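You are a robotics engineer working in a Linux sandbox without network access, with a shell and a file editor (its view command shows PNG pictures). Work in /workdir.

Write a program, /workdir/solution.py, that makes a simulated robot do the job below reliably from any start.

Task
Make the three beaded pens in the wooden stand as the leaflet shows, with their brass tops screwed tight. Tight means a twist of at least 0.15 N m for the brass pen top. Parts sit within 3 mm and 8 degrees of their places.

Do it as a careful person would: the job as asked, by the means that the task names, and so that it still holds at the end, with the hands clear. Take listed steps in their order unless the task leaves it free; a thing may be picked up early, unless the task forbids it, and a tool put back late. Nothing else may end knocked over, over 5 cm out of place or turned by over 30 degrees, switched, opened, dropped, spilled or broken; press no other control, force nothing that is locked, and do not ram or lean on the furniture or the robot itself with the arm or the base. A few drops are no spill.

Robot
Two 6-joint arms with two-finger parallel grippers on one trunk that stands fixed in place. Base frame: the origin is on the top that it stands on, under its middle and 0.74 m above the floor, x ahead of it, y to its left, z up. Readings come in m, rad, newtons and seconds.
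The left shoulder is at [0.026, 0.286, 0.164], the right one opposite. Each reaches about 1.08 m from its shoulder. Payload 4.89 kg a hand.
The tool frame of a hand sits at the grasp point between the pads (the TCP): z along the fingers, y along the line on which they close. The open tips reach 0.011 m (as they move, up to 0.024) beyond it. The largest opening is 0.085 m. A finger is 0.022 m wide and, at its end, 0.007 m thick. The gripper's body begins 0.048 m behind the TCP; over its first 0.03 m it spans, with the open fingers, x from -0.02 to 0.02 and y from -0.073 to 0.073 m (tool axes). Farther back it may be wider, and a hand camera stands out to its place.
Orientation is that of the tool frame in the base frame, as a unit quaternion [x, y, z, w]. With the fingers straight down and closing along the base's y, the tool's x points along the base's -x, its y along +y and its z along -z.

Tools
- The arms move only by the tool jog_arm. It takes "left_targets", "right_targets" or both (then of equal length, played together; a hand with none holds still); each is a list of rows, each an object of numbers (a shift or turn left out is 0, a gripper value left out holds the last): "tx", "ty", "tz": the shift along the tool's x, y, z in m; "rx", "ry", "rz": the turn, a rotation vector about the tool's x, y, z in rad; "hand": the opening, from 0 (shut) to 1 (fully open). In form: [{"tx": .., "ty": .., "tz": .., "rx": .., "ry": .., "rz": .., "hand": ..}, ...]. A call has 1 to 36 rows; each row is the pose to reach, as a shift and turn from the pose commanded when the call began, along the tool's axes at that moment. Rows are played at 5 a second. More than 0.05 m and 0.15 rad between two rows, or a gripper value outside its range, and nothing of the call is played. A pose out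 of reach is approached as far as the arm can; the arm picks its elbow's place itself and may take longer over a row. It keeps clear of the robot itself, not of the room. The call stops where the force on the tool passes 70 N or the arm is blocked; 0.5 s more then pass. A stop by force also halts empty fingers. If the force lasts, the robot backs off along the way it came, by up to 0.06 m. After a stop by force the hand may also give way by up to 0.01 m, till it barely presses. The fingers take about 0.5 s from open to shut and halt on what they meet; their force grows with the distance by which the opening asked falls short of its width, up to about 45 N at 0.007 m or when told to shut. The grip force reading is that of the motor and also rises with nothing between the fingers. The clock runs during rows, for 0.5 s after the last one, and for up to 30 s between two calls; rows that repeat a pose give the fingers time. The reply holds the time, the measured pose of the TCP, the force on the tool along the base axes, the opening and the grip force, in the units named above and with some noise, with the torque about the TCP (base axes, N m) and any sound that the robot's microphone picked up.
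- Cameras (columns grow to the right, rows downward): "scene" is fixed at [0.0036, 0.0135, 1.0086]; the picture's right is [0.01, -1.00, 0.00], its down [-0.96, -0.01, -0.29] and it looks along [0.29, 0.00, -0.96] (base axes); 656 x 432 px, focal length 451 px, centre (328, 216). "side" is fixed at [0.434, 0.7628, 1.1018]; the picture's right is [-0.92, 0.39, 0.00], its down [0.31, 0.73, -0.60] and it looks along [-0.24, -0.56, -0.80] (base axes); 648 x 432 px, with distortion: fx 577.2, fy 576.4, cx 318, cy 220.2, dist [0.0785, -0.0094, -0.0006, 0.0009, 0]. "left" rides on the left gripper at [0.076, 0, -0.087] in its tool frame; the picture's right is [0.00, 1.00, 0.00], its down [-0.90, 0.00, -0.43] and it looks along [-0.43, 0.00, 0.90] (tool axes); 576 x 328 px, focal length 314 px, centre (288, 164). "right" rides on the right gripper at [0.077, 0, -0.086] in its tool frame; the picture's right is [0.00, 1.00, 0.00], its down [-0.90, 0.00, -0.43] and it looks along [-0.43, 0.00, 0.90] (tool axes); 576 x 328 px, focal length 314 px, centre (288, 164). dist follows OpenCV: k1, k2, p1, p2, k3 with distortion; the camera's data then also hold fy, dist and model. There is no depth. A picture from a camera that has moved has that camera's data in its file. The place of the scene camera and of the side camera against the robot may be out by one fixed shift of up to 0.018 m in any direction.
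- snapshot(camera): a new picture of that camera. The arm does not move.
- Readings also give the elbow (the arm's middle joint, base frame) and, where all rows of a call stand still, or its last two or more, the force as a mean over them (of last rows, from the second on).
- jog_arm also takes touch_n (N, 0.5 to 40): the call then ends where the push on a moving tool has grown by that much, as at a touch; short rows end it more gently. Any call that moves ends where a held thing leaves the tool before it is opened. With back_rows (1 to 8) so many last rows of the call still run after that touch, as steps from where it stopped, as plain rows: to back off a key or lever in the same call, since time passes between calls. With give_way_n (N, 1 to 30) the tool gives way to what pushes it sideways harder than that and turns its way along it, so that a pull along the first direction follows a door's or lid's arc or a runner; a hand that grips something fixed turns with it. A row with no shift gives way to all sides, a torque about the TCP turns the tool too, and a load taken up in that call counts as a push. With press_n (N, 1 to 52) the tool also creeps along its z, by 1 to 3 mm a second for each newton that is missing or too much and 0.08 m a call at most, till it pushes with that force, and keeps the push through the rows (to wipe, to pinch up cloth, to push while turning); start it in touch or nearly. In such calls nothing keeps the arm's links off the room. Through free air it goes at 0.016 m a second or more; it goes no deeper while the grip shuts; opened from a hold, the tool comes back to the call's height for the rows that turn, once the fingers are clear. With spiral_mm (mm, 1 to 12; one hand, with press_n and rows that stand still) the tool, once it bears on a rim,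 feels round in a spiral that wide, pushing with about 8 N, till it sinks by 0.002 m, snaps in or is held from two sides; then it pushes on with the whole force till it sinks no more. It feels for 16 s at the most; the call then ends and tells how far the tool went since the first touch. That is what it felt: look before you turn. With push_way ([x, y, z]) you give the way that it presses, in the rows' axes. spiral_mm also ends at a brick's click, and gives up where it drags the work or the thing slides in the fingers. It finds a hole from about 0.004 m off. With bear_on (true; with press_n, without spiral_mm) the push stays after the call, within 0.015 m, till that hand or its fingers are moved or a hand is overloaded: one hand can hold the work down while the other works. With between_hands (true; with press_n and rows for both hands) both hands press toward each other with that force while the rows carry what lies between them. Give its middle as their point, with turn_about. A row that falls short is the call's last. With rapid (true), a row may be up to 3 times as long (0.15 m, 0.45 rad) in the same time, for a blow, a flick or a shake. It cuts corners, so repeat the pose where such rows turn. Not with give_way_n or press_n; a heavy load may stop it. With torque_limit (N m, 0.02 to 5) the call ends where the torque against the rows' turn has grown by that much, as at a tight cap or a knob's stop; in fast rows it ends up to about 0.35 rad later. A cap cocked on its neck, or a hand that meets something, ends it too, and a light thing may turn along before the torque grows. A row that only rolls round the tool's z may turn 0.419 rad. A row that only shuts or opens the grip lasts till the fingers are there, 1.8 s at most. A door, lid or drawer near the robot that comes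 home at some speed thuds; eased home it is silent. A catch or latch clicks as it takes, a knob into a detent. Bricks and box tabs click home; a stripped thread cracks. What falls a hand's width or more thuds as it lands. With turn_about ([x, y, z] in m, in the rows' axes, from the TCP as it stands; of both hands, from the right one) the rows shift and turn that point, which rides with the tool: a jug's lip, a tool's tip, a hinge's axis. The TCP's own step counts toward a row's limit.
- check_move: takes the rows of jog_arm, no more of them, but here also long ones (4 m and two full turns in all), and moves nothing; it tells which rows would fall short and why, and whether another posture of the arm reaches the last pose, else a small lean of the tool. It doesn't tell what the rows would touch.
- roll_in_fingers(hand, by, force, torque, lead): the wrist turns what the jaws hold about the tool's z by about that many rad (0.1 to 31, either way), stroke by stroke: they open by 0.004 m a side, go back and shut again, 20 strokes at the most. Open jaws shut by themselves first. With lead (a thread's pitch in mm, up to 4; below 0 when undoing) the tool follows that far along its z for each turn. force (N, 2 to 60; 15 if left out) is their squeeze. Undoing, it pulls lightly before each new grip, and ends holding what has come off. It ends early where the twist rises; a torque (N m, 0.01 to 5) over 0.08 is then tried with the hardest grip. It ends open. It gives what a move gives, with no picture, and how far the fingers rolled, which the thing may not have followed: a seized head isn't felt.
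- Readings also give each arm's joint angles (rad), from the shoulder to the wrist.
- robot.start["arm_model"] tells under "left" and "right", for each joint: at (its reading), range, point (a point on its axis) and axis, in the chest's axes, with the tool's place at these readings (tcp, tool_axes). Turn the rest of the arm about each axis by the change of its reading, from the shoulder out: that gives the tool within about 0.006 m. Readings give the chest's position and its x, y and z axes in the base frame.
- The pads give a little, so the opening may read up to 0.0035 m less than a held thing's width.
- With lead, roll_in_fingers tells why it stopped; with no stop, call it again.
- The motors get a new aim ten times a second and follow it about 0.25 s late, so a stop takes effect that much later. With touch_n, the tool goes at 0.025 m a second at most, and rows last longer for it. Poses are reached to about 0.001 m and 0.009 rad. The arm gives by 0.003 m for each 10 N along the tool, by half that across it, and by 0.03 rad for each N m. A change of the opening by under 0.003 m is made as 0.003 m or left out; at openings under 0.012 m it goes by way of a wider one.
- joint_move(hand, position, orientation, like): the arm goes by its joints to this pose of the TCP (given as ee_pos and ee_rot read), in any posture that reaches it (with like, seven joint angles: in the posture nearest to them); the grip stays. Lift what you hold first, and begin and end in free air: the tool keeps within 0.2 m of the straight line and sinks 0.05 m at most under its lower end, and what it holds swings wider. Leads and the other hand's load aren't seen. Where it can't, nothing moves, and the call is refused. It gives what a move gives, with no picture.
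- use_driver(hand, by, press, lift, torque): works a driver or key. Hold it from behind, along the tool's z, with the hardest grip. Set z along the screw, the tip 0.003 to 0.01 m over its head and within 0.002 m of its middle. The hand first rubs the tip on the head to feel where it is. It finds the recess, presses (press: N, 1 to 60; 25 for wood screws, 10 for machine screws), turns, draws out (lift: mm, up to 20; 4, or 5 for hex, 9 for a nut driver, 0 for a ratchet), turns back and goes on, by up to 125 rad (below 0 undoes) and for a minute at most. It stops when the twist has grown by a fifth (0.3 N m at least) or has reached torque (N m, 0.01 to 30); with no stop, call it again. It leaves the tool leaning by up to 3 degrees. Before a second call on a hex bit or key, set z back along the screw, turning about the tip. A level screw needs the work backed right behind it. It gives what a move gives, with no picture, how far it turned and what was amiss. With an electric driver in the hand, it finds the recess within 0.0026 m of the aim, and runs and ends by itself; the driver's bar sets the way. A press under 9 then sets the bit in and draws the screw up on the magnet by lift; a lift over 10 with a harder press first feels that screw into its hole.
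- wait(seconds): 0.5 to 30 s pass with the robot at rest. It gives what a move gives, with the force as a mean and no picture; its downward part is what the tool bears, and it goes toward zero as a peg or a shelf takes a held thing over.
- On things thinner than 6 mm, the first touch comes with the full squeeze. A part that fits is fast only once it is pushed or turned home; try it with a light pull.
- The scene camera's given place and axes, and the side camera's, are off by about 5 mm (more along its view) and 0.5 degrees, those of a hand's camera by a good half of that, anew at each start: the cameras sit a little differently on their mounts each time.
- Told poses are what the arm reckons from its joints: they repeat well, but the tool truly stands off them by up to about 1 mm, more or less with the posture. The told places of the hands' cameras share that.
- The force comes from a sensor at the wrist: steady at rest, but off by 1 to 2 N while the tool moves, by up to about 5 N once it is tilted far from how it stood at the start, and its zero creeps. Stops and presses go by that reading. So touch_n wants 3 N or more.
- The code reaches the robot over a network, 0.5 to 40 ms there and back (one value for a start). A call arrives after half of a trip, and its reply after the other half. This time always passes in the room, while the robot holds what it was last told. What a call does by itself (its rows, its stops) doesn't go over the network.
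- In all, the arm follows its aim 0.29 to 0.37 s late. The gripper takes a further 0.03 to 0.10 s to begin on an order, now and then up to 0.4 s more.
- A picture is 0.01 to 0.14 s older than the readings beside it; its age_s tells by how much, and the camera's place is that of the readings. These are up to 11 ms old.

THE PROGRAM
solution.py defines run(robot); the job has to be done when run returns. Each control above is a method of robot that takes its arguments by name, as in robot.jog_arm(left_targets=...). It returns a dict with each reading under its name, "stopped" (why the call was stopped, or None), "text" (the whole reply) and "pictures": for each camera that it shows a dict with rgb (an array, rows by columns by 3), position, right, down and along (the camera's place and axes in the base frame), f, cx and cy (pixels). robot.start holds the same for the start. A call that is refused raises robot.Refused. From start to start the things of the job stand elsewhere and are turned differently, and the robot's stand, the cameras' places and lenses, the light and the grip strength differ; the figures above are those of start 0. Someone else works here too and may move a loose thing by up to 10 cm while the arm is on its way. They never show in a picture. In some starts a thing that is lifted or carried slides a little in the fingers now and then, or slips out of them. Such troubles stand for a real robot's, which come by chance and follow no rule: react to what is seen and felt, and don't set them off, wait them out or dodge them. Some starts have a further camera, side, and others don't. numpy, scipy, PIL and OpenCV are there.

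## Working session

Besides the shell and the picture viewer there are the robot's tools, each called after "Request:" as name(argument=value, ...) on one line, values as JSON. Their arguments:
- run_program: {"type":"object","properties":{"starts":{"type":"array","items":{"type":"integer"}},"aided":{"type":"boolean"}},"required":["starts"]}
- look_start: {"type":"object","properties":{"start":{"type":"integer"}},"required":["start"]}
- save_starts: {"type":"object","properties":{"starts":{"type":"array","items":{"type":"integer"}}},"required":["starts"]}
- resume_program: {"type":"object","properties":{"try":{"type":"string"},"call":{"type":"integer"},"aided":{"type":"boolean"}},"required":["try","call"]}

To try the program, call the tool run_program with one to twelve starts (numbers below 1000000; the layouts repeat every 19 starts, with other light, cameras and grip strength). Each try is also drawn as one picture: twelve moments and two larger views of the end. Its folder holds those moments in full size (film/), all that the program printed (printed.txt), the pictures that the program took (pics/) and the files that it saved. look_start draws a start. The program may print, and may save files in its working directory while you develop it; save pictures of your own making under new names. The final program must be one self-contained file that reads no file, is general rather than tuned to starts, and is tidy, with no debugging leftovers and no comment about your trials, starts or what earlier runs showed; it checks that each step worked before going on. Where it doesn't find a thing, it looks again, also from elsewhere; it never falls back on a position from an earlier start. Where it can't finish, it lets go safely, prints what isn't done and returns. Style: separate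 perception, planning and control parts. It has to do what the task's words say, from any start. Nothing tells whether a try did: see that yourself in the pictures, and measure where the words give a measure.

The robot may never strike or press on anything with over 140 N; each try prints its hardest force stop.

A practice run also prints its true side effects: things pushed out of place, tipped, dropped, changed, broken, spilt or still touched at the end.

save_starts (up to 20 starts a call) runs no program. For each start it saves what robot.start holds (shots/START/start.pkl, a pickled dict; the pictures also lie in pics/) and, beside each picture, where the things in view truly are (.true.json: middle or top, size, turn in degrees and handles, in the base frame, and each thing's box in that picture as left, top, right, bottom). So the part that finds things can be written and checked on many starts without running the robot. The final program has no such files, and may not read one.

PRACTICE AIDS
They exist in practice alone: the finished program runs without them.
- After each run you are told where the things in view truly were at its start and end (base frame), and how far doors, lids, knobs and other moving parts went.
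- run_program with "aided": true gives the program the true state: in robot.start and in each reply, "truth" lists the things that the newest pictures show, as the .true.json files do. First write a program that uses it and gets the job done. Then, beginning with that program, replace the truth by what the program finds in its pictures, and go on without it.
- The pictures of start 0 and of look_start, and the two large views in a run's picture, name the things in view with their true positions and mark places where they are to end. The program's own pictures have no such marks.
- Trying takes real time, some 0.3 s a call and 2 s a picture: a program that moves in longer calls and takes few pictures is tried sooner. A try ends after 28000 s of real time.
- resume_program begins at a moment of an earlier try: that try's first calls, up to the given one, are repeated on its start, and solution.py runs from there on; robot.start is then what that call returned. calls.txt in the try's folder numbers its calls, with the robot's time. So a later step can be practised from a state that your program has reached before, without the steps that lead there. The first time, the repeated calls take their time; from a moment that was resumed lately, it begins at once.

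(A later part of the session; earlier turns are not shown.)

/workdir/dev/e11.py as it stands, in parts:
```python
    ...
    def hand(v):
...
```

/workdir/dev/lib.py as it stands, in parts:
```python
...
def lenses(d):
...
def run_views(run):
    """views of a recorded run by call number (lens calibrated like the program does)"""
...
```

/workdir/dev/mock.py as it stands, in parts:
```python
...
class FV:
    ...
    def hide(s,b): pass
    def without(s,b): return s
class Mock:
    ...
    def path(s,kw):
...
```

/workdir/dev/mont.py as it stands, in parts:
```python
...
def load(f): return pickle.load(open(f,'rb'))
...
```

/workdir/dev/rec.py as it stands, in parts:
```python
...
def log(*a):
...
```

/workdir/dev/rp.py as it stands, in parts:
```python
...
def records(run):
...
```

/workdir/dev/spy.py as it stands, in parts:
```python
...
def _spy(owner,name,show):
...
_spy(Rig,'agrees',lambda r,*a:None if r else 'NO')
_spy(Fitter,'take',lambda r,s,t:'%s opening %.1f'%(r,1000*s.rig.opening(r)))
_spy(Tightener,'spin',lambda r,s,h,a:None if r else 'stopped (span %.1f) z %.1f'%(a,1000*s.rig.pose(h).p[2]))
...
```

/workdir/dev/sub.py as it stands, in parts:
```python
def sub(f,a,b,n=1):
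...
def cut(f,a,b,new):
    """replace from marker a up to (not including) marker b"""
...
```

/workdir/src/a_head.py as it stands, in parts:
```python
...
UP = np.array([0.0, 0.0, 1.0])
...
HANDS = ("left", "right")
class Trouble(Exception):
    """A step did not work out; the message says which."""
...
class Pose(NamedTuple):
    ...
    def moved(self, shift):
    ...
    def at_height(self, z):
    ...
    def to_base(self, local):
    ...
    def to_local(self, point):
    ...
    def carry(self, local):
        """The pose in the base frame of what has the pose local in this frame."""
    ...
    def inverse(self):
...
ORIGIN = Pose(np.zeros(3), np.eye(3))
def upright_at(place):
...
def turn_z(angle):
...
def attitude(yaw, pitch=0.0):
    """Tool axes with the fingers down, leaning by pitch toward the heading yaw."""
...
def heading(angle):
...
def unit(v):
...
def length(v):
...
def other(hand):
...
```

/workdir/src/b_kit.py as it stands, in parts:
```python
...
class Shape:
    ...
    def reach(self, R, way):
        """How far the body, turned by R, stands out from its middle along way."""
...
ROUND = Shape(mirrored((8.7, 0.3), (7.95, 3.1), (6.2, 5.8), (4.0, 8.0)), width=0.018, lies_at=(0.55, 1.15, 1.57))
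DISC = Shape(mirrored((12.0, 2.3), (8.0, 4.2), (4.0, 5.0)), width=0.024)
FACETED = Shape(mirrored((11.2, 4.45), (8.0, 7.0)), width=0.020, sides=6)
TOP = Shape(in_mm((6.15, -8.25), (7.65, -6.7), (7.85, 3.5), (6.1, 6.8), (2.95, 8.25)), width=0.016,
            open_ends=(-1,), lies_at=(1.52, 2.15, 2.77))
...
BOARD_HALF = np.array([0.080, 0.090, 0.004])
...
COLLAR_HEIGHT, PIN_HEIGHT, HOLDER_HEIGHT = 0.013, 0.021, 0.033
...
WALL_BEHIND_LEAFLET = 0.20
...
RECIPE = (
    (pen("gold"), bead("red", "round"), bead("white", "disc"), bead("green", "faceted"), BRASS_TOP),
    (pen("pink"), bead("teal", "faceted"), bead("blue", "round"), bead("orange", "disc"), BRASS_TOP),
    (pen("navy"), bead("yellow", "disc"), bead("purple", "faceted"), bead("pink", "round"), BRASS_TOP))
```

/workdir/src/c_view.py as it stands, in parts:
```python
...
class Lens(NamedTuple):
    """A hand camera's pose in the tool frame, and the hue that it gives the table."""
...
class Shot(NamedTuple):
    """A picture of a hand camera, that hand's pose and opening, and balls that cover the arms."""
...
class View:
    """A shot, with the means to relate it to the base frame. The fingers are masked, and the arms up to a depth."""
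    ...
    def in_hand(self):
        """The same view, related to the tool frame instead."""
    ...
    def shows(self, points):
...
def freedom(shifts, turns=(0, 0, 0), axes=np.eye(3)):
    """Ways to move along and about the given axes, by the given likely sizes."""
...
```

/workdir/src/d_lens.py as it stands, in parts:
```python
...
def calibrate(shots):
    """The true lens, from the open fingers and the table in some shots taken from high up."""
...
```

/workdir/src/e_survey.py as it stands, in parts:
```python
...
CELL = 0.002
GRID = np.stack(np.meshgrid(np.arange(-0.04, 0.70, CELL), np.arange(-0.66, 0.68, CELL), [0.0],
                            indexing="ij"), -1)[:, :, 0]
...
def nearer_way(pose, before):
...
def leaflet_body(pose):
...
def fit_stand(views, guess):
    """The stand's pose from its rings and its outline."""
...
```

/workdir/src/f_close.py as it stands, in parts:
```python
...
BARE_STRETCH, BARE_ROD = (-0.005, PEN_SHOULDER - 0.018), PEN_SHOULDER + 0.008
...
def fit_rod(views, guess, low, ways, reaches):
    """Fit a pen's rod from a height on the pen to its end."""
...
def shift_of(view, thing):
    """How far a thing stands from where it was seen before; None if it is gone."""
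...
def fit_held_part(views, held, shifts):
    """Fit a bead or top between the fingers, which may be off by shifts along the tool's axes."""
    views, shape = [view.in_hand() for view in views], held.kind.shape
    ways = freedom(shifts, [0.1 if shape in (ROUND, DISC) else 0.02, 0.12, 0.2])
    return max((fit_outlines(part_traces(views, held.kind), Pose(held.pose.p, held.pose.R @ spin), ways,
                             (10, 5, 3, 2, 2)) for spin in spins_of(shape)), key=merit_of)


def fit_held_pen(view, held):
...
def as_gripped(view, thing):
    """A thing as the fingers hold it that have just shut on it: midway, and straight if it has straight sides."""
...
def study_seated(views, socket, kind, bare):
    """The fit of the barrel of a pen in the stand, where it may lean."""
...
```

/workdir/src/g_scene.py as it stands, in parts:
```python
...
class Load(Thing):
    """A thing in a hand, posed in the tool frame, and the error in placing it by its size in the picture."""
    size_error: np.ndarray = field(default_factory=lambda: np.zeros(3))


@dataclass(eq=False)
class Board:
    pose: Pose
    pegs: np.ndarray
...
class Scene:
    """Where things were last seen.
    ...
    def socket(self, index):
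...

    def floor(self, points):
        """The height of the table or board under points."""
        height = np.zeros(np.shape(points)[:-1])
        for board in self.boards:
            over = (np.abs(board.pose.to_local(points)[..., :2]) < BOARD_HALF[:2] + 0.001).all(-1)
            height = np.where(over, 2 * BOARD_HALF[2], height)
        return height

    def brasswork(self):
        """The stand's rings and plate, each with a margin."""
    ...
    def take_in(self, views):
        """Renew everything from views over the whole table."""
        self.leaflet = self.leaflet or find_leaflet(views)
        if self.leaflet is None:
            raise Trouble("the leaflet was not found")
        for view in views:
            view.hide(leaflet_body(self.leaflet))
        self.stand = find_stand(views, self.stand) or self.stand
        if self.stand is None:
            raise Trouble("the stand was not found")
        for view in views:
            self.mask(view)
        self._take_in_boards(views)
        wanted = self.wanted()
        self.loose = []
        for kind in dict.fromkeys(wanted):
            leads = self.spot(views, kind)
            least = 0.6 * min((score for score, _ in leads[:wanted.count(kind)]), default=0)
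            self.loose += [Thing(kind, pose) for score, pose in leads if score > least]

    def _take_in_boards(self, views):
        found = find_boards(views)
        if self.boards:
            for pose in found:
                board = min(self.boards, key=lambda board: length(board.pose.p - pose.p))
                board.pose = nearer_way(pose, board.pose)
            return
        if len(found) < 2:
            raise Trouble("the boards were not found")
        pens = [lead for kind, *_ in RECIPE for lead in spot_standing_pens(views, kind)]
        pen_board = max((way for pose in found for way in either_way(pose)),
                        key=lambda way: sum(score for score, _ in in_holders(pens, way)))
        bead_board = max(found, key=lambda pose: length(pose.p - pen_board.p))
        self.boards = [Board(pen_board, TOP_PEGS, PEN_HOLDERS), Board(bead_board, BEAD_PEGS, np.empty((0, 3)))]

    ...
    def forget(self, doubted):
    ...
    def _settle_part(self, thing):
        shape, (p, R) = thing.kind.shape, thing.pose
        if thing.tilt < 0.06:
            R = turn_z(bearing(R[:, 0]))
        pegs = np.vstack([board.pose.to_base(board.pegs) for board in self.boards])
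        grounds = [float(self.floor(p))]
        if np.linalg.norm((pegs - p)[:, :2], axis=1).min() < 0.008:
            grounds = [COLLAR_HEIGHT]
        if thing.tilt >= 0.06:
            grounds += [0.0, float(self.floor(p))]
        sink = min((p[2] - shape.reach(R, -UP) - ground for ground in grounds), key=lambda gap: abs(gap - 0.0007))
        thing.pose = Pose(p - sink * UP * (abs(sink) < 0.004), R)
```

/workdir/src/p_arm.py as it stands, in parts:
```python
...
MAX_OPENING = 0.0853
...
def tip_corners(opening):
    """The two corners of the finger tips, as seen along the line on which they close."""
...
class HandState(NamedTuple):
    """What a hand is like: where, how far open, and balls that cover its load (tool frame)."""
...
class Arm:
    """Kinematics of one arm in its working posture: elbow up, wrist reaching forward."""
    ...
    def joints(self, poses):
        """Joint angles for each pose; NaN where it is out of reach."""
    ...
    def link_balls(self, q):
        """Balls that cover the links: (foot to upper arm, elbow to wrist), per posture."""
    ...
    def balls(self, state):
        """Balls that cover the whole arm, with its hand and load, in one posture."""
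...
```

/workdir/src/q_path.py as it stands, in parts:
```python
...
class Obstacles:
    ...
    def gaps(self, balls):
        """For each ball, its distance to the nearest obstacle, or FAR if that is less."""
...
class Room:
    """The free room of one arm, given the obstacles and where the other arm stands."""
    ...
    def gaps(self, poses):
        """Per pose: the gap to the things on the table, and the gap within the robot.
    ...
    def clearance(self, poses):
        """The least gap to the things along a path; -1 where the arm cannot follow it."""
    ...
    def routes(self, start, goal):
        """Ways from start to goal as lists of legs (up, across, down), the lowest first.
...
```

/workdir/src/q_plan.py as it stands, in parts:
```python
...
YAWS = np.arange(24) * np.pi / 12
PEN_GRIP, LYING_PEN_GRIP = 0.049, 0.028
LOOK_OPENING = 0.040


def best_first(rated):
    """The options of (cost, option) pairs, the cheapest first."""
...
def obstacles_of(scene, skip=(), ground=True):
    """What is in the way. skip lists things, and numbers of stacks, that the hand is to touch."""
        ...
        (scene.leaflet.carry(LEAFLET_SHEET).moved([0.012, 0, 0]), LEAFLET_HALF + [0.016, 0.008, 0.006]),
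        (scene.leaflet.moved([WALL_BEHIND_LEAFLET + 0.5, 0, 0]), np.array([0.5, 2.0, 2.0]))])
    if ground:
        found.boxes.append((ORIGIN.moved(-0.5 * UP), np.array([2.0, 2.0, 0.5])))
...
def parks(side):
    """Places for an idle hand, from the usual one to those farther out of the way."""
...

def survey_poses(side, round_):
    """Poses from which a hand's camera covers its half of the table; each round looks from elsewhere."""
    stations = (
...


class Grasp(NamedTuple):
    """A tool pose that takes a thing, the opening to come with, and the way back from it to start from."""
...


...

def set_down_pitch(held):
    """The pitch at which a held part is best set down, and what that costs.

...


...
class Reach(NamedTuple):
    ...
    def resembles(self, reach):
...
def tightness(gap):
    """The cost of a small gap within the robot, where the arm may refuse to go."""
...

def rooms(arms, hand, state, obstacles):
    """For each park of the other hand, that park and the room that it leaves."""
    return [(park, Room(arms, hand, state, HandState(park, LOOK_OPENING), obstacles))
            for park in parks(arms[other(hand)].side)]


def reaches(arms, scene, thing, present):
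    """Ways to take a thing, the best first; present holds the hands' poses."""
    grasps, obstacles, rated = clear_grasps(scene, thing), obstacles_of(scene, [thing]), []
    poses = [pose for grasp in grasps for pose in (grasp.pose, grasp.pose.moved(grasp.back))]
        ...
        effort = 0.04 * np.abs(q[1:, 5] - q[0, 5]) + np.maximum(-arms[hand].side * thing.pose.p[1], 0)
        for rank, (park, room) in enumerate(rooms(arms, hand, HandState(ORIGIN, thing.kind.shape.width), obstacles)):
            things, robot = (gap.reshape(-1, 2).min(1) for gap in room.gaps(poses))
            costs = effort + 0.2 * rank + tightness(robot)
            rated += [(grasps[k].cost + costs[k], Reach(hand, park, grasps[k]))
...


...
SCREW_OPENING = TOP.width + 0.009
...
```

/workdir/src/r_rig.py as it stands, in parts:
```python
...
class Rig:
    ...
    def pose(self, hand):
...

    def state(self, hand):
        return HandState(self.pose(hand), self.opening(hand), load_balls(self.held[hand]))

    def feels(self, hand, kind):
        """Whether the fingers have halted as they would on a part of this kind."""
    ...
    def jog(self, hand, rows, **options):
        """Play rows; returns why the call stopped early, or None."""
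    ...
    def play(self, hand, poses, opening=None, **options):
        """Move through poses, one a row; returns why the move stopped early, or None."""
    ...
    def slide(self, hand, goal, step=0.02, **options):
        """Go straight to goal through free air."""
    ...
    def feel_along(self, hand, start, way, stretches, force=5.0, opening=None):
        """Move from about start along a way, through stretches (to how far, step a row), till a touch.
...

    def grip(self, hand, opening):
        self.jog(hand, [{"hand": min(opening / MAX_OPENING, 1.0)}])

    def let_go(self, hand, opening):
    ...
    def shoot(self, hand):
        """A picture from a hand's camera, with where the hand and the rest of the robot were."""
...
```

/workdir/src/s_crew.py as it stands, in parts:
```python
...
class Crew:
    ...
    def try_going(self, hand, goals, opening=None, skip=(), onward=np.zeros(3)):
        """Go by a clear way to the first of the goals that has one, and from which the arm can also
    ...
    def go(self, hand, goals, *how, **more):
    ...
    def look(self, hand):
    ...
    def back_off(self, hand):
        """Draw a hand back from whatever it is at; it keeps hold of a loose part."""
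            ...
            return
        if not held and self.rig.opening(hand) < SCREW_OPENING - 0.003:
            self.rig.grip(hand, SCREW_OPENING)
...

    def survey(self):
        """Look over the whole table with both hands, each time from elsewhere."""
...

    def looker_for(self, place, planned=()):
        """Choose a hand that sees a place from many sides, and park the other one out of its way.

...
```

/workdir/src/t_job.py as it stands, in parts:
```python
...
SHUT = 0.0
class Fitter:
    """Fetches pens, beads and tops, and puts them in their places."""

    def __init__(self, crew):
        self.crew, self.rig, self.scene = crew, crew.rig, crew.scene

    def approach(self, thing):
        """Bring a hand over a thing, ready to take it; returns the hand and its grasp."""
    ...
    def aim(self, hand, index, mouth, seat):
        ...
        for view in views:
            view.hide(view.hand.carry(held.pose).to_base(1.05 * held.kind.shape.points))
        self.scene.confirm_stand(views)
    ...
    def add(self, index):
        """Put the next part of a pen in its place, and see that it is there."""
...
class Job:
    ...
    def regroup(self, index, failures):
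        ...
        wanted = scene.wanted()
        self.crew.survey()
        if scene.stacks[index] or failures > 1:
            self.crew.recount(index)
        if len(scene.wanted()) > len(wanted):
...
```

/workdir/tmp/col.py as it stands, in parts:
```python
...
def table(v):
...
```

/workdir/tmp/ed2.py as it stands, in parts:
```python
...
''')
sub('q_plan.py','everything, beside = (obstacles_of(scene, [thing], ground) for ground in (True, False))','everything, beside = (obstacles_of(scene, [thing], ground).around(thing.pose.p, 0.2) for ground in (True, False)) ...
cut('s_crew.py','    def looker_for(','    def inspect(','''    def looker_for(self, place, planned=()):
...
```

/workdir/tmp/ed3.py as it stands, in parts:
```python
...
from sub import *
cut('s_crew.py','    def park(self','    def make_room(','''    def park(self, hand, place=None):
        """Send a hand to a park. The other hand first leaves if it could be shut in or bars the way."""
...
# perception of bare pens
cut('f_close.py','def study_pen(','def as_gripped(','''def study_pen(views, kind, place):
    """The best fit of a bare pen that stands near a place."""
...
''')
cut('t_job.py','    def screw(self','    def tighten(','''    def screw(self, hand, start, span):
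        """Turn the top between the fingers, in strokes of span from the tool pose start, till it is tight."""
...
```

View /workdir/tmp/a.png

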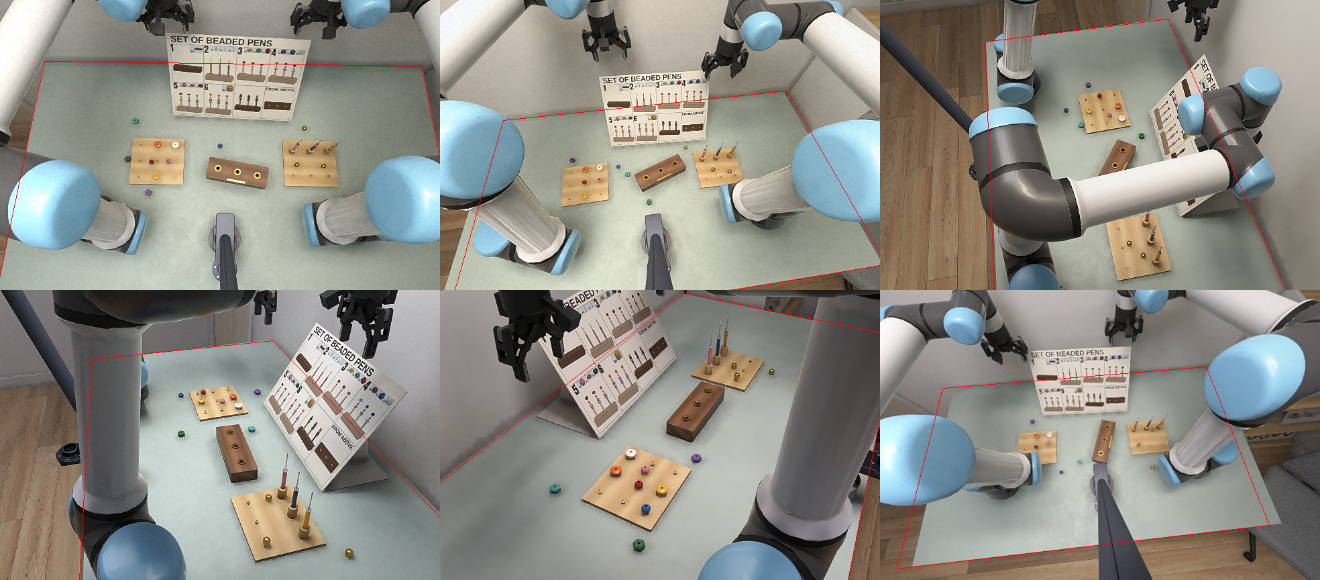

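```bash
cd /workdir
cat > tmp/cover.py <<'E'
import sys,pickle; sys.path.insert(0,'/workdir/dev')
from lib import *
import itertools
st=pickle.load(open('/workdir/shots/0/start.pkl','rb'))
arms={h:Arm(h,st) for h in HANDS}
V=run_views('025_start35'); v0=V[340]; lens=Lens(v0.hand.inverse().carry(v0.camera))
pic=dict(f=314,cx=288,cy=164,rgb=np.zeros((328,576,3),np.uint8))
sc=Scene(); sc.leaflet=upright_at([0.36,0,0]); ob=obstacles_of(sc)
for s in (1,-1): ob.boxes.append((ORIGIN.moved([0,1.2*s,0]),np.array([2,.5,2])))
xs,ys=np.arange(-.2,.66,.02),np.arange(-.01,.66,.02)
C=np.array([[x,y,.008] for x in xs for y in ys])
C=C[(np.hypot(C[:,0]-.05,C[:,1]-.41)>.12)&(np.hypot(C[:,0],C[:,1])>.08)&~((C[:,0]>.5)&(C[:,1]<.26))]
def seen(hand,x,y,z,yaw):
    s=arms[hand].side; P=Pose(np.array([x,y*s,z]),attitude(yaw*s)); mate=HandState(parks(-s)[0],.04)
    room=Room(arms,hand,HandState(P,MAX_OPENING),mate,ob)
    if min(g[0] for g in room.gaps([P]))<.025 or not next(room.routes(parks(s)[0],P),None): return None
    own,_=arms[hand].link_balls(arms[hand].joints([P])); balls=np.concatenate([own,arms[other(hand)].balls(mate)],1)[0]
    v=View(Shot(pic,P,MAX_OPENING,balls),lens); v.free=cv2.erode(v.free,np.ones((17,17)),borderValue=0)
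    for p in (.36,.5): v.hide(leaflet_body(upright_at([p+.14*(p<.4),0,0])))
    Q=C*[1,s,1]
    return v.shows(Q)&(np.linalg.norm(Q-v.camera.p,axis=1)<.62)&(v.camera.to_local(Q)[:,2]>0)
cand={}
for x,y,yaw in itertools.product((-.05,.1,.18,.26,.34,.42),(.12,.2,.3,.4,.5,.56),np.round(np.arange(-5,7)*np.pi/6,2)):
    a=seen('left',x,y,.33,yaw)
    if a is not None and (b:=seen('right',x,y,.33,yaw)) is not None: cand[(x,y,.33,float(yaw))]=a&b
n=sum(seen('left',*s).astype(int) if seen('left',*s) is not None else 0 for s in ((0.31, 0.38, 0.36, 1.57), (0.31, 0.20, 0.36, 1.57), (0.31, 0.02, 0.36, 1.57)))+np.zeros(len(C))
print(len(cand),'base',(n>0).mean())
for k in range(8):
    s=max(cand,key=lambda s:(cand[s]*0.35**n).sum()); n=n+cand.pop(s); print(s,round((n>0).mean(),2),round((n>1).mean(),2))
print(np.round(C[n==0][:,:2],2).tolist()[::4])
E
OMP_NUM_THREADS=1 timeout 550 python3 tmp/cover.py
```

```text
282 base 0.7317269076305221
(0.1, 0.12, 0.33, 1.57) 0.82 0.5
(0.1, 0.56, 0.33, -1.57) 0.93 0.56
(0.26, 0.5, 0.33, 1.57) 0.96 0.69
(0.1, 0.12, 0.33, -2.62) 0.98 0.78
(0.42, 0.4, 0.33, -0.52) 0.98 0.86
(0.1, 0.56, 0.33, -2.09) 0.99 0.93
(0.1, 0.12, 0.33, 1.05) 0.99 0.95
(0.42, 0.4, 0.33, 1.05) 0.99 0.95
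[[0.5, -0.01], [0.5, 0.07], [0.5, 0.15]]
```

```bash
cd /workdir
grep -n "^def attitude" -A8 src/a_head.py; grep -n "^def heading" -A3 src/a_head.py;  grep -n "^def tip_corners" -A6 src/*.py; grep -n "^def hand_balls" -A22 src/p_arm.py; cat dev/sub.py; grep -n "def wait\|def jog_arm\|def check_move\|def snapshot\|contact_force" dev/mock.py
```

```text
77:def attitude(yaw, pitch=0.0):
78-    """Tool axes with the fingers down, leaning by pitch toward the heading yaw."""
79-    return turn_z(yaw) @ turn([0.0, -pitch, 0.0]) @ FINGERS_DOWN
80-
81-
82-def leaning(axis, start=UP):
83-    """The least turn that takes start to axis."""
84-    normal = np.cross(start, axis)
85-    return turn(normal / max(length(normal), 1e-12) * angle_between(start, axis))
92:def heading(angle):
93-    return np.array([np.cos(angle), np.sin(angle), 0.0])
94-
95-
src/p_arm.py:16:def tip_corners(opening):
src/p_arm.py-17-    """The two corners of the finger tips, as seen along the line on which they close."""
src/p_arm.py-18-    return np.array([[x, 0, tip_reach(opening)] for x in (-PAD_HALF_WIDTH, PAD_HALF_WIDTH)])
src/p_arm.py-19-
src/p_arm.py-20-
src/p_arm.py-21-def ball_row(a, b, radius, count):
src/p_arm.py-22-    """Balls (x, y, z, radius) spread evenly from a to b."""
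26:def hand_balls(opening):
27-    """Balls that cover the gripper and its camera, in the tool frame."""
28-    gap, tip = opening / 2, tip_reach(opening)
29-    knuckle = np.array([0.056 + 0.14 * gap, -0.058 - 0.6 * gap])
30-    heel = np.array([gap + 0.022, tip - 0.044])
31-    finger = []
32-    for z in (0.0035, 0.009, 0.016, 0.024, 0.032):
33-        finger.append(ball_row([-0.008, gap + 0.0035, tip - z], [0.008, gap + 0.0035, tip - z], 0.004, 4))
34-    for z in (0.011, 0.019, 0.028):
35-        finger.append(ball_row([-0.006, gap + 0.008, tip - z], [0.006, gap + 0.008, tip - z], 0.006, 2))
36-    for x in (-0.009, 0.009):
37-        finger.append(ball_row([x, *heel], [x, *knuckle], 0.011, 5))
38-        finger.append(ball_row([x, gap + 0.012, tip - 0.043], [x, 0.020, -0.062], 0.011, 3))
39-    finger = np.vstack(finger)
40-    return np.vstack([
41-        finger, finger * [1, -1, 1, 1],
42-        ball_row([0, -0.026, -0.076], [0, 0.026, -0.076], 0.024, 3),
43-        ball_row([0, 0, -0.115], [0, 0, -0.295], 0.044, 7),
44-        ball_row([-0.040, 0, -0.092], [-0.040, 0, -0.102], 0.026, 2),
45-        ball_row([0.046, 0, -0.114], [0.062, 0, -0.106], 0.010, 2),
46-        [[0.082, 0, -0.095, 0.024]]])
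47-
48-
def sub(f,a,b,n=1):
    f='/workdir/src/'+f if '/' not in f else f
    s=open(f).read(); assert s.count(a)>=1,(f,a); open(f,'w').write(s.replace(a,b) if n==0 else s.replace(a,b,n))
def cut(f,a,b,new):
    """replace from marker a up to (not including) marker b"""
    f='/workdir/src/'+f if '/' not in f else f
    s=open(f).read(); i=s.index(a); j=s.index(b,i+1) if b else len(s); open(f,'w').write(s[:i]+new+s[j:])
20:    def check_move(s,**kw):
23:    def snapshot(s,camera): s.calls+=1; s.pics+=1; return {'pictures':{camera:None}}
24:    def jog_arm(s,**kw):
```

```bash
cd /workdir; cp -r src tmp/src_025; cat > tmp/ed1.py <<'E'
import sys; sys.path.insert(0,'/workdir/dev')
from sub import *
# top tilt
sub('f_close.py','''    """Fit a bead or top between the fingers, which may be off by shifts along the tool's axes."""
    views, shape = [view.in_hand() for view in views], held.kind.shape
    ways = freedom(shifts, [0.1 if shape in (ROUND, DISC) else 0.02, 0.12, 0.2])
''','''    """Fit a bead or top between the fingers, which may be off by shifts along the tool's axes.

    The outline of a top tells too little of its tilt, so that is kept as it was gripped.
    """
    views, shape = [view.in_hand() for view in views], held.kind.shape
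    ways = freedom(shifts, [0, 0, 0] if shape is TOP else [0.02 if shape is FACETED else 0.1, 0.12, 0.2])
''')
# grid, walls, survey
sub('e_survey.py','np.arange(-0.04, 0.70, CELL)','np.arange(-0.22, 0.72, CELL)')
sub('q_plan.py','''        (scene.leaflet.moved([WALL_BEHIND_LEAFLET + 0.5, 0, 0]), np.array([0.5, 2.0, 2.0]))])
''','''        (scene.leaflet.moved([WALL_BEHIND_LEAFLET + 0.5, 0, 0]), np.array([0.5, 2.0, 2.0])),
        *((ORIGIN.moved([0, side * (TABLE_SIZE[1] / 2 + 0.5), 0]), np.array([2.0, 0.5, 2.0])) for side in (1, -1))])
''')
cut('q_plan.py','def survey_poses','class Grasp','''def survey_poses(side, round_, wide):
    """Poses from which a hand's camera covers its half of the work place, or with wide, of the whole table.

    Each round looks from a little elsewhere.
    """
    stations = [(0.31, 0.38, 1.57), (0.31, 0.20, 1.57), (0.31, 0.02, 1.57)]
    if wide:
        stations += [(0.12, 0.13, 1.57), (0.12, 0.13, -2.6), (0.26, 0.10, -2.6), (0.36, 0.16, -1.0),
                     (0.42, 0.40, -0.5), (0.26, 0.50, 1.57), (0.10, 0.55, -1.57)]
    shift, swing = 0.02 * np.sin(1.3 * round_), 0.3 * np.sin(2.2 * round_)
    return [Pose(np.array([x + shift, y * side, 0.32]), attitude((yaw + swing) * side)) for x, y, yaw in stations]


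''')
sub('g_scene.py','''    def floor(self, points):''','''    def on_table(self, place):
        return place[0] > self.leaflet.p[0] + WALL_BEHIND_LEAFLET - TABLE_SIZE[0]

    def pegs(self):
        return np.vstack([board.pose.to_base(board.pegs) for board in self.boards])

    def on_peg(self, place):
        return np.linalg.norm((self.pegs() - place)[:, :2], axis=1).min() < 0.008

    def floor(self, points):''')
sub('g_scene.py','''        pegs = np.vstack([board.pose.to_base(board.pegs) for board in self.boards])
        grounds = [float(self.floor(p))]
        if np.linalg.norm((pegs - p)[:, :2], axis=1).min() < 0.008:
            grounds = [COLLAR_HEIGHT]
''','''        grounds = [COLLAR_HEIGHT if self.on_peg(p) else float(self.floor(p))]
''')
sub('g_scene.py','''    def pegs(self):
        return np.vstack([board.pose.to_base(board.pegs) for board in self.boards])

    def on_peg(self, place):
        return np.linalg.norm((self.pegs() - place)[:, :2], axis=1).min() < 0.008
''','''    def on_peg(self, place):
        pegs = np.vstack([board.pose.to_base(board.pegs) for board in self.boards])
        return np.linalg.norm((pegs - place)[:, :2], axis=1).min() < 0.008

    def board_near(self, place):
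        return min(self.boards, key=lambda board: length(board.pose.p - place))
''')
sub('g_scene.py','''            leads = self.spot(views, kind)
''','''            leads = [(score, pose) for score, pose in self.spot(views, kind) if self.on_table(pose.p)]
''')
sub('g_scene.py','''                board = min(self.boards, key=lambda board: length(board.pose.p - pose.p))
                board.pose = nearer_way(pose, board.pose)
''','''                board = self.board_near(pose.p)
                if length(board.pose.p - pose.p) < 0.15:
                    board.pose = nearer_way(pose, board.pose)
''')
cut('s_crew.py','    def survey(self):','    def looker_for','''    def survey(self, wide=False):
        """Look over the work place with both hands, each time from elsewhere; with wide, over the whole table."""
        round_, views = next(self.rounds), []
        for hand in sorted(HANDS, key=lambda hand: -abs(self.rig.pose(hand).p[1])):
            self.park(other(hand))
            held, shots = self.rig.held[hand], []
            opening = None if held else MAX_OPENING
            for station in survey_poses(self.rig.arms[hand].side, round_, wide):
                if (self.room(hand, opening).clearance([station]) > Room.TRAVEL_MARGIN
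                        and self.try_going(hand, [station], opening)):
                    shots.append(self.rig.shoot(hand))
            if hand not in self.lenses:
                self.lenses[hand] = calibrate(shots)
            for shot in shots:
                views.append(View(shot, self.lenses[hand]).without([held.body(shot.hand)] if held else []))
        self.scene.take_in(views)

''')
sub('g_scene.py','''    size_error: np.ndarray = field(default_factory=lambda: np.zeros(3))
''','''    size_error: np.ndarray = field(default_factory=lambda: np.zeros(3))

    def body(self, hand):
        """Points round the thing in the base frame, with the hand at a pose."""
        return hand.carry(self.pose).to_base(1.05 * self.kind.shape.points)
''')
sub('t_job.py','view.hide(view.hand.carry(held.pose).to_base(1.05 * held.kind.shape.points))','view.hide(held.body(view.hand))')
sub('t_job.py','''        self.crew.survey()
        if scene.stacks[index] or''','''        self.crew.survey(wide=failures > 1)
        if scene.stacks[index] or''')
sub('t_job.py','''            self.crew.survey()

    def work''','''            self.crew.survey(wide=failures > 1)

    def work''')
sub('t_job.py','''                    self.crew.survey()
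                elif''','''                    self.crew.survey(wide=failures[words] > 1)
                elif''')
# stuck parts
sub('q_plan.py','''def rooms(arms, hand, state, obstacles):
    """For each park of the other hand, that park and the room that it leaves."""
    return [(park, Room(arms, hand, state, HandState(park, LOOK_OPENING), obstacles))
            for park in parks(arms[other(hand)].side)]


def reaches(arms, scene, thing, present):
    """Ways to take a thing, the best first; present holds the hands' poses."""
''','''def rooms(arms, hand, state, obstacles, places=None):
    """For each of some places of the other hand, by default its parks, that place and the room that it leaves."""
    return [(place, Room(arms, hand, state, HandState(place, LOOK_OPENING), obstacles))
            for place in (parks(arms[other(hand)].side) if places is None else places)]


def board_presses(arms, hand, scene, thing):
    """Tool poses in which shut fingers hold a board down beside a thing on it, leaning away from that."""
    board, found = scene.board_near(thing.pose.p).pose, []
    away = HandState(parks(arms[other(hand)].side)[0], LOOK_OPENING)
    room = Room(arms, hand, HandState(ORIGIN, 0.0), away, obstacles_of(scene))
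    for yaw in YAWS:
        options = []
        for apart, swing, pitch in itertools.product((0.045, 0.06, 0.08), (0, 0.5, -0.5), (0.5, 0.7, -0.6, -0.9)):
            spot = thing.pose.p - apart * heading(yaw)
            if (np.abs(board.to_local([spot, spot - 0.6 * apart * heading(yaw)]))[:, :2] < BOARD_HALF[:2] - 0.008).all():
                R = attitude(yaw + swing + np.pi * (pitch < 0), pitch)
                tip = min(tip_corners(0.0) @ R.T, key=lambda corner: corner[2])
                options.append((30 * apart + abs(swing), Pose(spot - tip, R).at_height(2 * BOARD_HALF[2] - tip[2])))
        if options:
            poses = [pose.moved(rise * UP) for _, pose in options for rise in (0.008, 0.02, PRESS_RUN_UP)]
            things, robot = (gap.reshape(-1, 3).min(1) for gap in room.gaps(poses))
            found += sorted(((cost + tightness(gap), pose) for (cost, pose), gap, free in zip(options, robot, things)
                             if free > 0.005 and gap > Room.ROBOT_MARGIN), key=lambda pair: pair[0])[:3]
    return best_first(found)


def reaches(arms, scene, thing, present, stuck=False):
    """Ways to take a thing, the best first; present holds the hands' poses.

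    For a thing that is stuck on its board, the other hand is not parked but holds that board down.
    """
''')
sub('q_plan.py','''        for rank, (park, room) in enumerate(rooms(arms, hand, HandState(ORIGIN, thing.kind.shape.width), obstacles)):
''','''        state = HandState(ORIGIN, thing.kind.shape.width)
        presses = board_presses(arms, other(hand), scene, thing) if stuck else None
        for rank, (park, room) in enumerate(rooms(arms, hand, state, obstacles, presses)):
''')
sub('q_plan.py','effort + 0.2 * rank + tightness(robot)','effort + (0.05 if stuck else 0.2) * rank + tightness(robot)')
sub('q_plan.py','LOOK_OPENING = 0.040\n','LOOK_OPENING = 0.040\nPRESS_RUN_UP = 0.04\n')
cut('t_job.py','    def approach(self, thing):','    def set_down','''    def hold_board(self, hand, press):
        """Press on a board with shut fingers at the tool pose press; whether there was a way to it."""
        self.crew.park(other(hand))
        above = self.crew.try_going(hand, [press.moved(PRESS_RUN_UP * UP)], onward=-(PRESS_RUN_UP + 0.005) * UP)
        if above is None:
            return False
        self.rig.grip(hand, SHUT)
        stretches = [(PRESS_RUN_UP - 0.005, 0.005), (PRESS_RUN_UP + 0.008, 0.001)]
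        if abs(self.rig.feel_along(hand, above, -UP, stretches, self.PRESS_FORCE) - PRESS_RUN_UP) > 0.005:
            raise Trouble("the board was not felt where it should be")
        return True

    def approach(self, thing, stuck):
        """Bring a hand over a thing, ready to take it; returns the hand and its grasp."""
        ways = reaches(self.rig.arms, self.scene, thing, self.rig.poses(), stuck)
        for _ in range(24):
            if not ways:
                break
            hand, place, grasp = way = ways[0]
            if not stuck:
                self.crew.park(other(hand), place)
            if ((not stuck or self.hold_board(other(hand), place)) and
                    self.crew.try_going(hand, [grasp.pose.moved(grasp.back)], LOOK_OPENING, [thing], -1.04 * grasp.back)):
                return hand, grasp
            self.crew.back_off(other(hand))
            ways = [reach for reach in ways if not reach.resembles(way)]
        raise Trouble(f"no hand can take the {thing.kind.name}")

    def close_on(self, hand, grasp, thing):
        """From above a thing, bring the fingers round it and grip it."""
        shift = shift_of(self.crew.look(hand), thing)
        if shift is None:
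            raise Trouble(f"the {thing.kind.name} is no longer where it was")
        thing.pose = thing.pose.moved(shift)
        start, far = grasp.pose.moved(shift + 0.85 * grasp.back), 0.85 * length(grasp.back)
        self.rig.play(hand, [start, start], grasp.opening)
        if self.rig.feel_along(hand, start, -unit(grasp.back), [(far - 0.018, 0.005), (far, 0.003)]) < far - 0.002:
            raise Trouble(f"the fingers met something on their way to the {thing.kind.name}")
        idle = self.rig.burden(hand) if self.scene.on_peg(thing.pose.p) else None
        self.rig.grip(hand, SHUT)
        if not self.rig.feels(hand, thing.kind):
            raise Trouble(f"the fingers missed the {thing.kind.name}")
        self.rig.held[hand] = as_gripped(self.crew.look(hand), thing)
        return idle

    def unpeg(self, hand, idle):
        """Lift a gripped part just off its peg; if the board comes along, put both back and let go.

        idle is what the hand bore before the grip. Returns whether the part came off.
        """
        held, low = self.rig.held[hand], self.rig.pose(hand)
        self.rig.feel_along(hand, low, UP, [(self.PEG_LIFT, 0.002)], 35.0)
        if self.rig.burden(hand) - idle < held.kind.shape.weight + self.BOARD_DRAG:
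            return True
        self.rig.slide(hand, low, 0.002)
        self.rig.let_go(hand, held.kind.shape.width + 0.008)
        return False

    def take(self, thing, stuck=False):
        """Pick up a thing that has been inspected; returns the hand that holds it."""
        hand, grasp = self.approach(thing, stuck)
        idle = self.close_on(hand, grasp, thing)
        above = self.rig.pose(hand).moved(grasp.back)
        came = idle is None or self.unpeg(hand, idle)
        self.rig.slide(hand, above, 0.012)
        if came:
            self.scene.forget(lambda loose: loose is thing)
        if stuck:
            self.crew.back_off(other(hand))
        if not came and stuck:
            raise Trouble(f"the {thing.kind.name} does not come off its peg")
        return hand if came else self.take(thing, stuck=True)

''')
sub('t_job.py','''    """Fetches pens, beads and tops, and puts them in their places."""
''','''    """Fetches pens, beads and tops, and puts them in their places."""
    PEG_LIFT, BOARD_DRAG, PRESS_FORCE = 0.013, 0.4, 12.0
''')
sub('r_rig.py','''    def state(self, hand):''','''    def burden(self, hand):
        """What a hand bears, as a mean taken at rest."""
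        self.robot.wait(seconds=0.5)
        self.reading = self.robot.wait(seconds=3.0)
        return -self.reading[hand + "_contact_force"][2]

    def state(self, hand):''')
E
python3 tmp/ed1.py; sed -n 1,106p src/b_kit.py | grep -n "class Shape" -A22; grep -n "^ROUND\|^DISC\|^FACETED\|^TOP \|^BARREL\|WALL_BEHIND" -A1 src/b_kit.py
```

```text
15:class Shape:
16-    """A convex body of revolution about its z axis, around its middle, and the tilts at which it can lie."""
17-    profile: tuple
18-    width: float
19-    sides: int = 24
20-    open_ends: tuple = (1, -1)
21-    lies_at: tuple = (np.pi / 2,)
22-
23-    @property
24-    def points(self):
25-        return np.vstack([circle(r, z, self.sides) for r, z in self.profile])
26-
27-    @property
28-    def radius(self):
29-        return max(r for r, _ in self.profile)
30-
31-    @property
32-    def half(self):
33-        return max(z for _, z in self.profile)
34-
35-    def reach(self, R, way):
36-        """How far the body, turned by R, stands out from its middle along way."""
37-        return float((self.points @ R.T @ way).max())
48:ROUND = Shape(mirrored((8.7, 0.3), (7.95, 3.1), (6.2, 5.8), (4.0, 8.0)), width=0.018, lies_at=(0.55, 1.15, 1.57))
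49:DISC = Shape(mirrored((12.0, 2.3), (8.0, 4.2), (4.0, 5.0)), width=0.024)
50:FACETED = Shape(mirrored((11.2, 4.45), (8.0, 7.0)), width=0.020, sides=6)
51:TOP = Shape(in_mm((6.15, -8.25), (7.65, -6.7), (7.85, 3.5), (6.1, 6.8), (2.95, 8.25)), width=0.016,
52-            open_ends=(-1,), lies_at=(1.52, 2.15, 2.77))
53:BARREL = Shape(in_mm((5.0, -44.0), (5.0, 44.0)), width=0.010, open_ends=())
54-MOUTH_RADIUS = 0.0027
--
86:WALL_BEHIND_LEAFLET = 0.20
87-
```

```bash
cd /workdir; cat > tmp/ed2.py <<'E'
import sys; sys.path.insert(0,'/workdir/dev')
from sub import *
sub('b_kit.py','WALL_BEHIND_LEAFLET = 0.20\n','WALL_BEHIND_LEAFLET = 0.20\nTABLE_SIZE = (0.78, 1.40)\n')
sub('t_job.py','''    PEG_LIFT, BOARD_DRAG, PRESS_FORCE = 0.013, 0.4, 12.0
''','''    BOARD_DRAG, PRESS_FORCE = 0.5, 15.0
''')
sub('t_job.py','''        stretches = [(PRESS_RUN_UP - 0.005, 0.005), (PRESS_RUN_UP + 0.008, 0.001)]
        if abs(self.rig.feel_along(hand, above, -UP, stretches, self.PRESS_FORCE) - PRESS_RUN_UP) > 0.005:
            raise Trouble("the board was not felt where it should be")
        return True
''','''        stretches = [(PRESS_RUN_UP - 0.004, 0.005), (PRESS_RUN_UP + 0.008, 0.001)]
        if abs(self.rig.feel_along(hand, above, -UP, stretches) - PRESS_RUN_UP) > 0.004:
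            raise Trouble("the board was not felt where it should be")
        self.rig.bear_down(hand, self.PRESS_FORCE)
        return True
''')
sub('t_job.py','''    def unpeg(self, hand, idle):
        """Lift a gripped part just off its peg; if''','''    def unpeg(self, hand, idle, rise):
        """Lift a gripped part off its peg by rise; if''')
sub('t_job.py','[(self.PEG_LIFT, 0.002)]','[(rise, 0.002)]')
sub('t_job.py','held.kind.shape.weight + self.BOARD_DRAG','self.BOARD_DRAG')
sub('t_job.py','self.unpeg(hand, idle)\n','self.unpeg(hand, idle, 0.03 if stuck else 0.013)\n')
sub('r_rig.py','''    def grip(self, hand, opening):''','''    def bear_down(self, hand, force):
        """Press down on what a hand touches, till that hand is next moved."""
        way = [float(share) for share in -UP @ self.pose(hand).R]
        self.jog(hand, [{"tz": 0.0}] * 6, press_n=force, push_way=way, bear_on=True)

    def grip(self, hand, opening):''')
sub('s_crew.py','if not held and self.rig.opening(hand) < SCREW_OPENING - 0.003:','if not held and 0.004 < self.rig.opening(hand) < SCREW_OPENING - 0.003:')
E
python3 tmp/ed2.py
cat >> dev/spy.py <<'E'
_spy(Rig,'burden',lambda r,s,h:'%s %.2f %s'%(h,r,s.reading[h+'_contact_force']))
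_spy(Rig,'bear_down',lambda r,s,h,f:'%s F %s z %.1f %s'%(h,s.reading[h+'_contact_force'],1000*s.pose(h).p[2],s.reading['stopped']))
_spy(Fitter,'unpeg',lambda r,*a:None if r else 'STUCK')
E
sed -i "s/_spy(Fitter,'take',lambda r,s,t:/_spy(Fitter,'take',lambda r,s,t,*a,**k:/" dev/spy.py
cat > tmp/es.py <<'E'
import sys,glob,re; sys.path.insert(0,'/workdir/dev')
from lib import *
pos,neg=[],[]
for run in sys.argv[1:]:
    V=run_views(run); L=open(f'/workdir/runs/{run}/log.txt').read().split('\n'); stand=None; seen=set()
    for l in L:
        m=re.match(r'\s+#(\d+) t\d+ fit_stand \[(\S+) (\S+)',l)
        if m: sp=np.array([float(m[2]),float(m[3]),0])/1000
        m=re.match(r'\s+#(\d+) t\d+ study_last (\w+) pen n(\d) \[(\S+) (\S+) .*sup (\S+) hits (\S+) ERR\[(\S+) (\S+)',l)
        if not m or m[1] in seen: continue
        seen.add(m[1]); n=int(m[1]); nums=[i for i in V.numbers if i<=n][-int(m[3]):]
        idx=['gold','pink','navy'].index(m[2]); kind=RECIPE[idx][0]
        st=[t for t in V[n].truth if 'stand' in t['name']]
        if not st: continue
        sc=Scene(); sc.stand=fit_stand([V[i] for i in nums],Pose(sp,turn_z(np.radians(st[0]['turn'] if 'turn' in st[0] else st[0]['yaw'])))).pose
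        there=abs(float(m[8]))+abs(float(m[9]))<8
        if not there and len(neg)>14: continue
        views=[V[i].without(sc.brasswork()) for i in nums]; so=sc.socket(idx)
        b=study_seated(views,so,kind,True); r=fit_rod(views,b.pose,BARE_ROD,freedom([0.001,0.001,0]),(5,3,2))
        (pos if there else neg).append((m[2],int(m[3]),round(b.support,2),round(b.hits),round(r.support,2),round(r.hits),run[4:]+'#'+m[1]))
print('pos',len(pos)); print(' low barrel',sorted(pos,key=lambda x:x[3])[:6]); print(' low rod',sorted(pos,key=lambda x:x[4])[:6])
print('neg',[x[1:6] for x in neg])
E
python3 - <<'E'
import sys; sys.path.insert(0,'/workdir/dev')
from rp import *
r=records('/workdir/runs/025_start8'); print([t for t in r[134][2]['truth'] if 'stand' in t['name']])
E
```

```text
[{'name': 'wooden pen stand', 'centre': [0.303, -0.009, 0.02], 'size': [0.2, 0.07, 0.04], 'yaw': -90.0, 'tilt': 0, 'foot_top_z': [0.0, 0.04]}]
```

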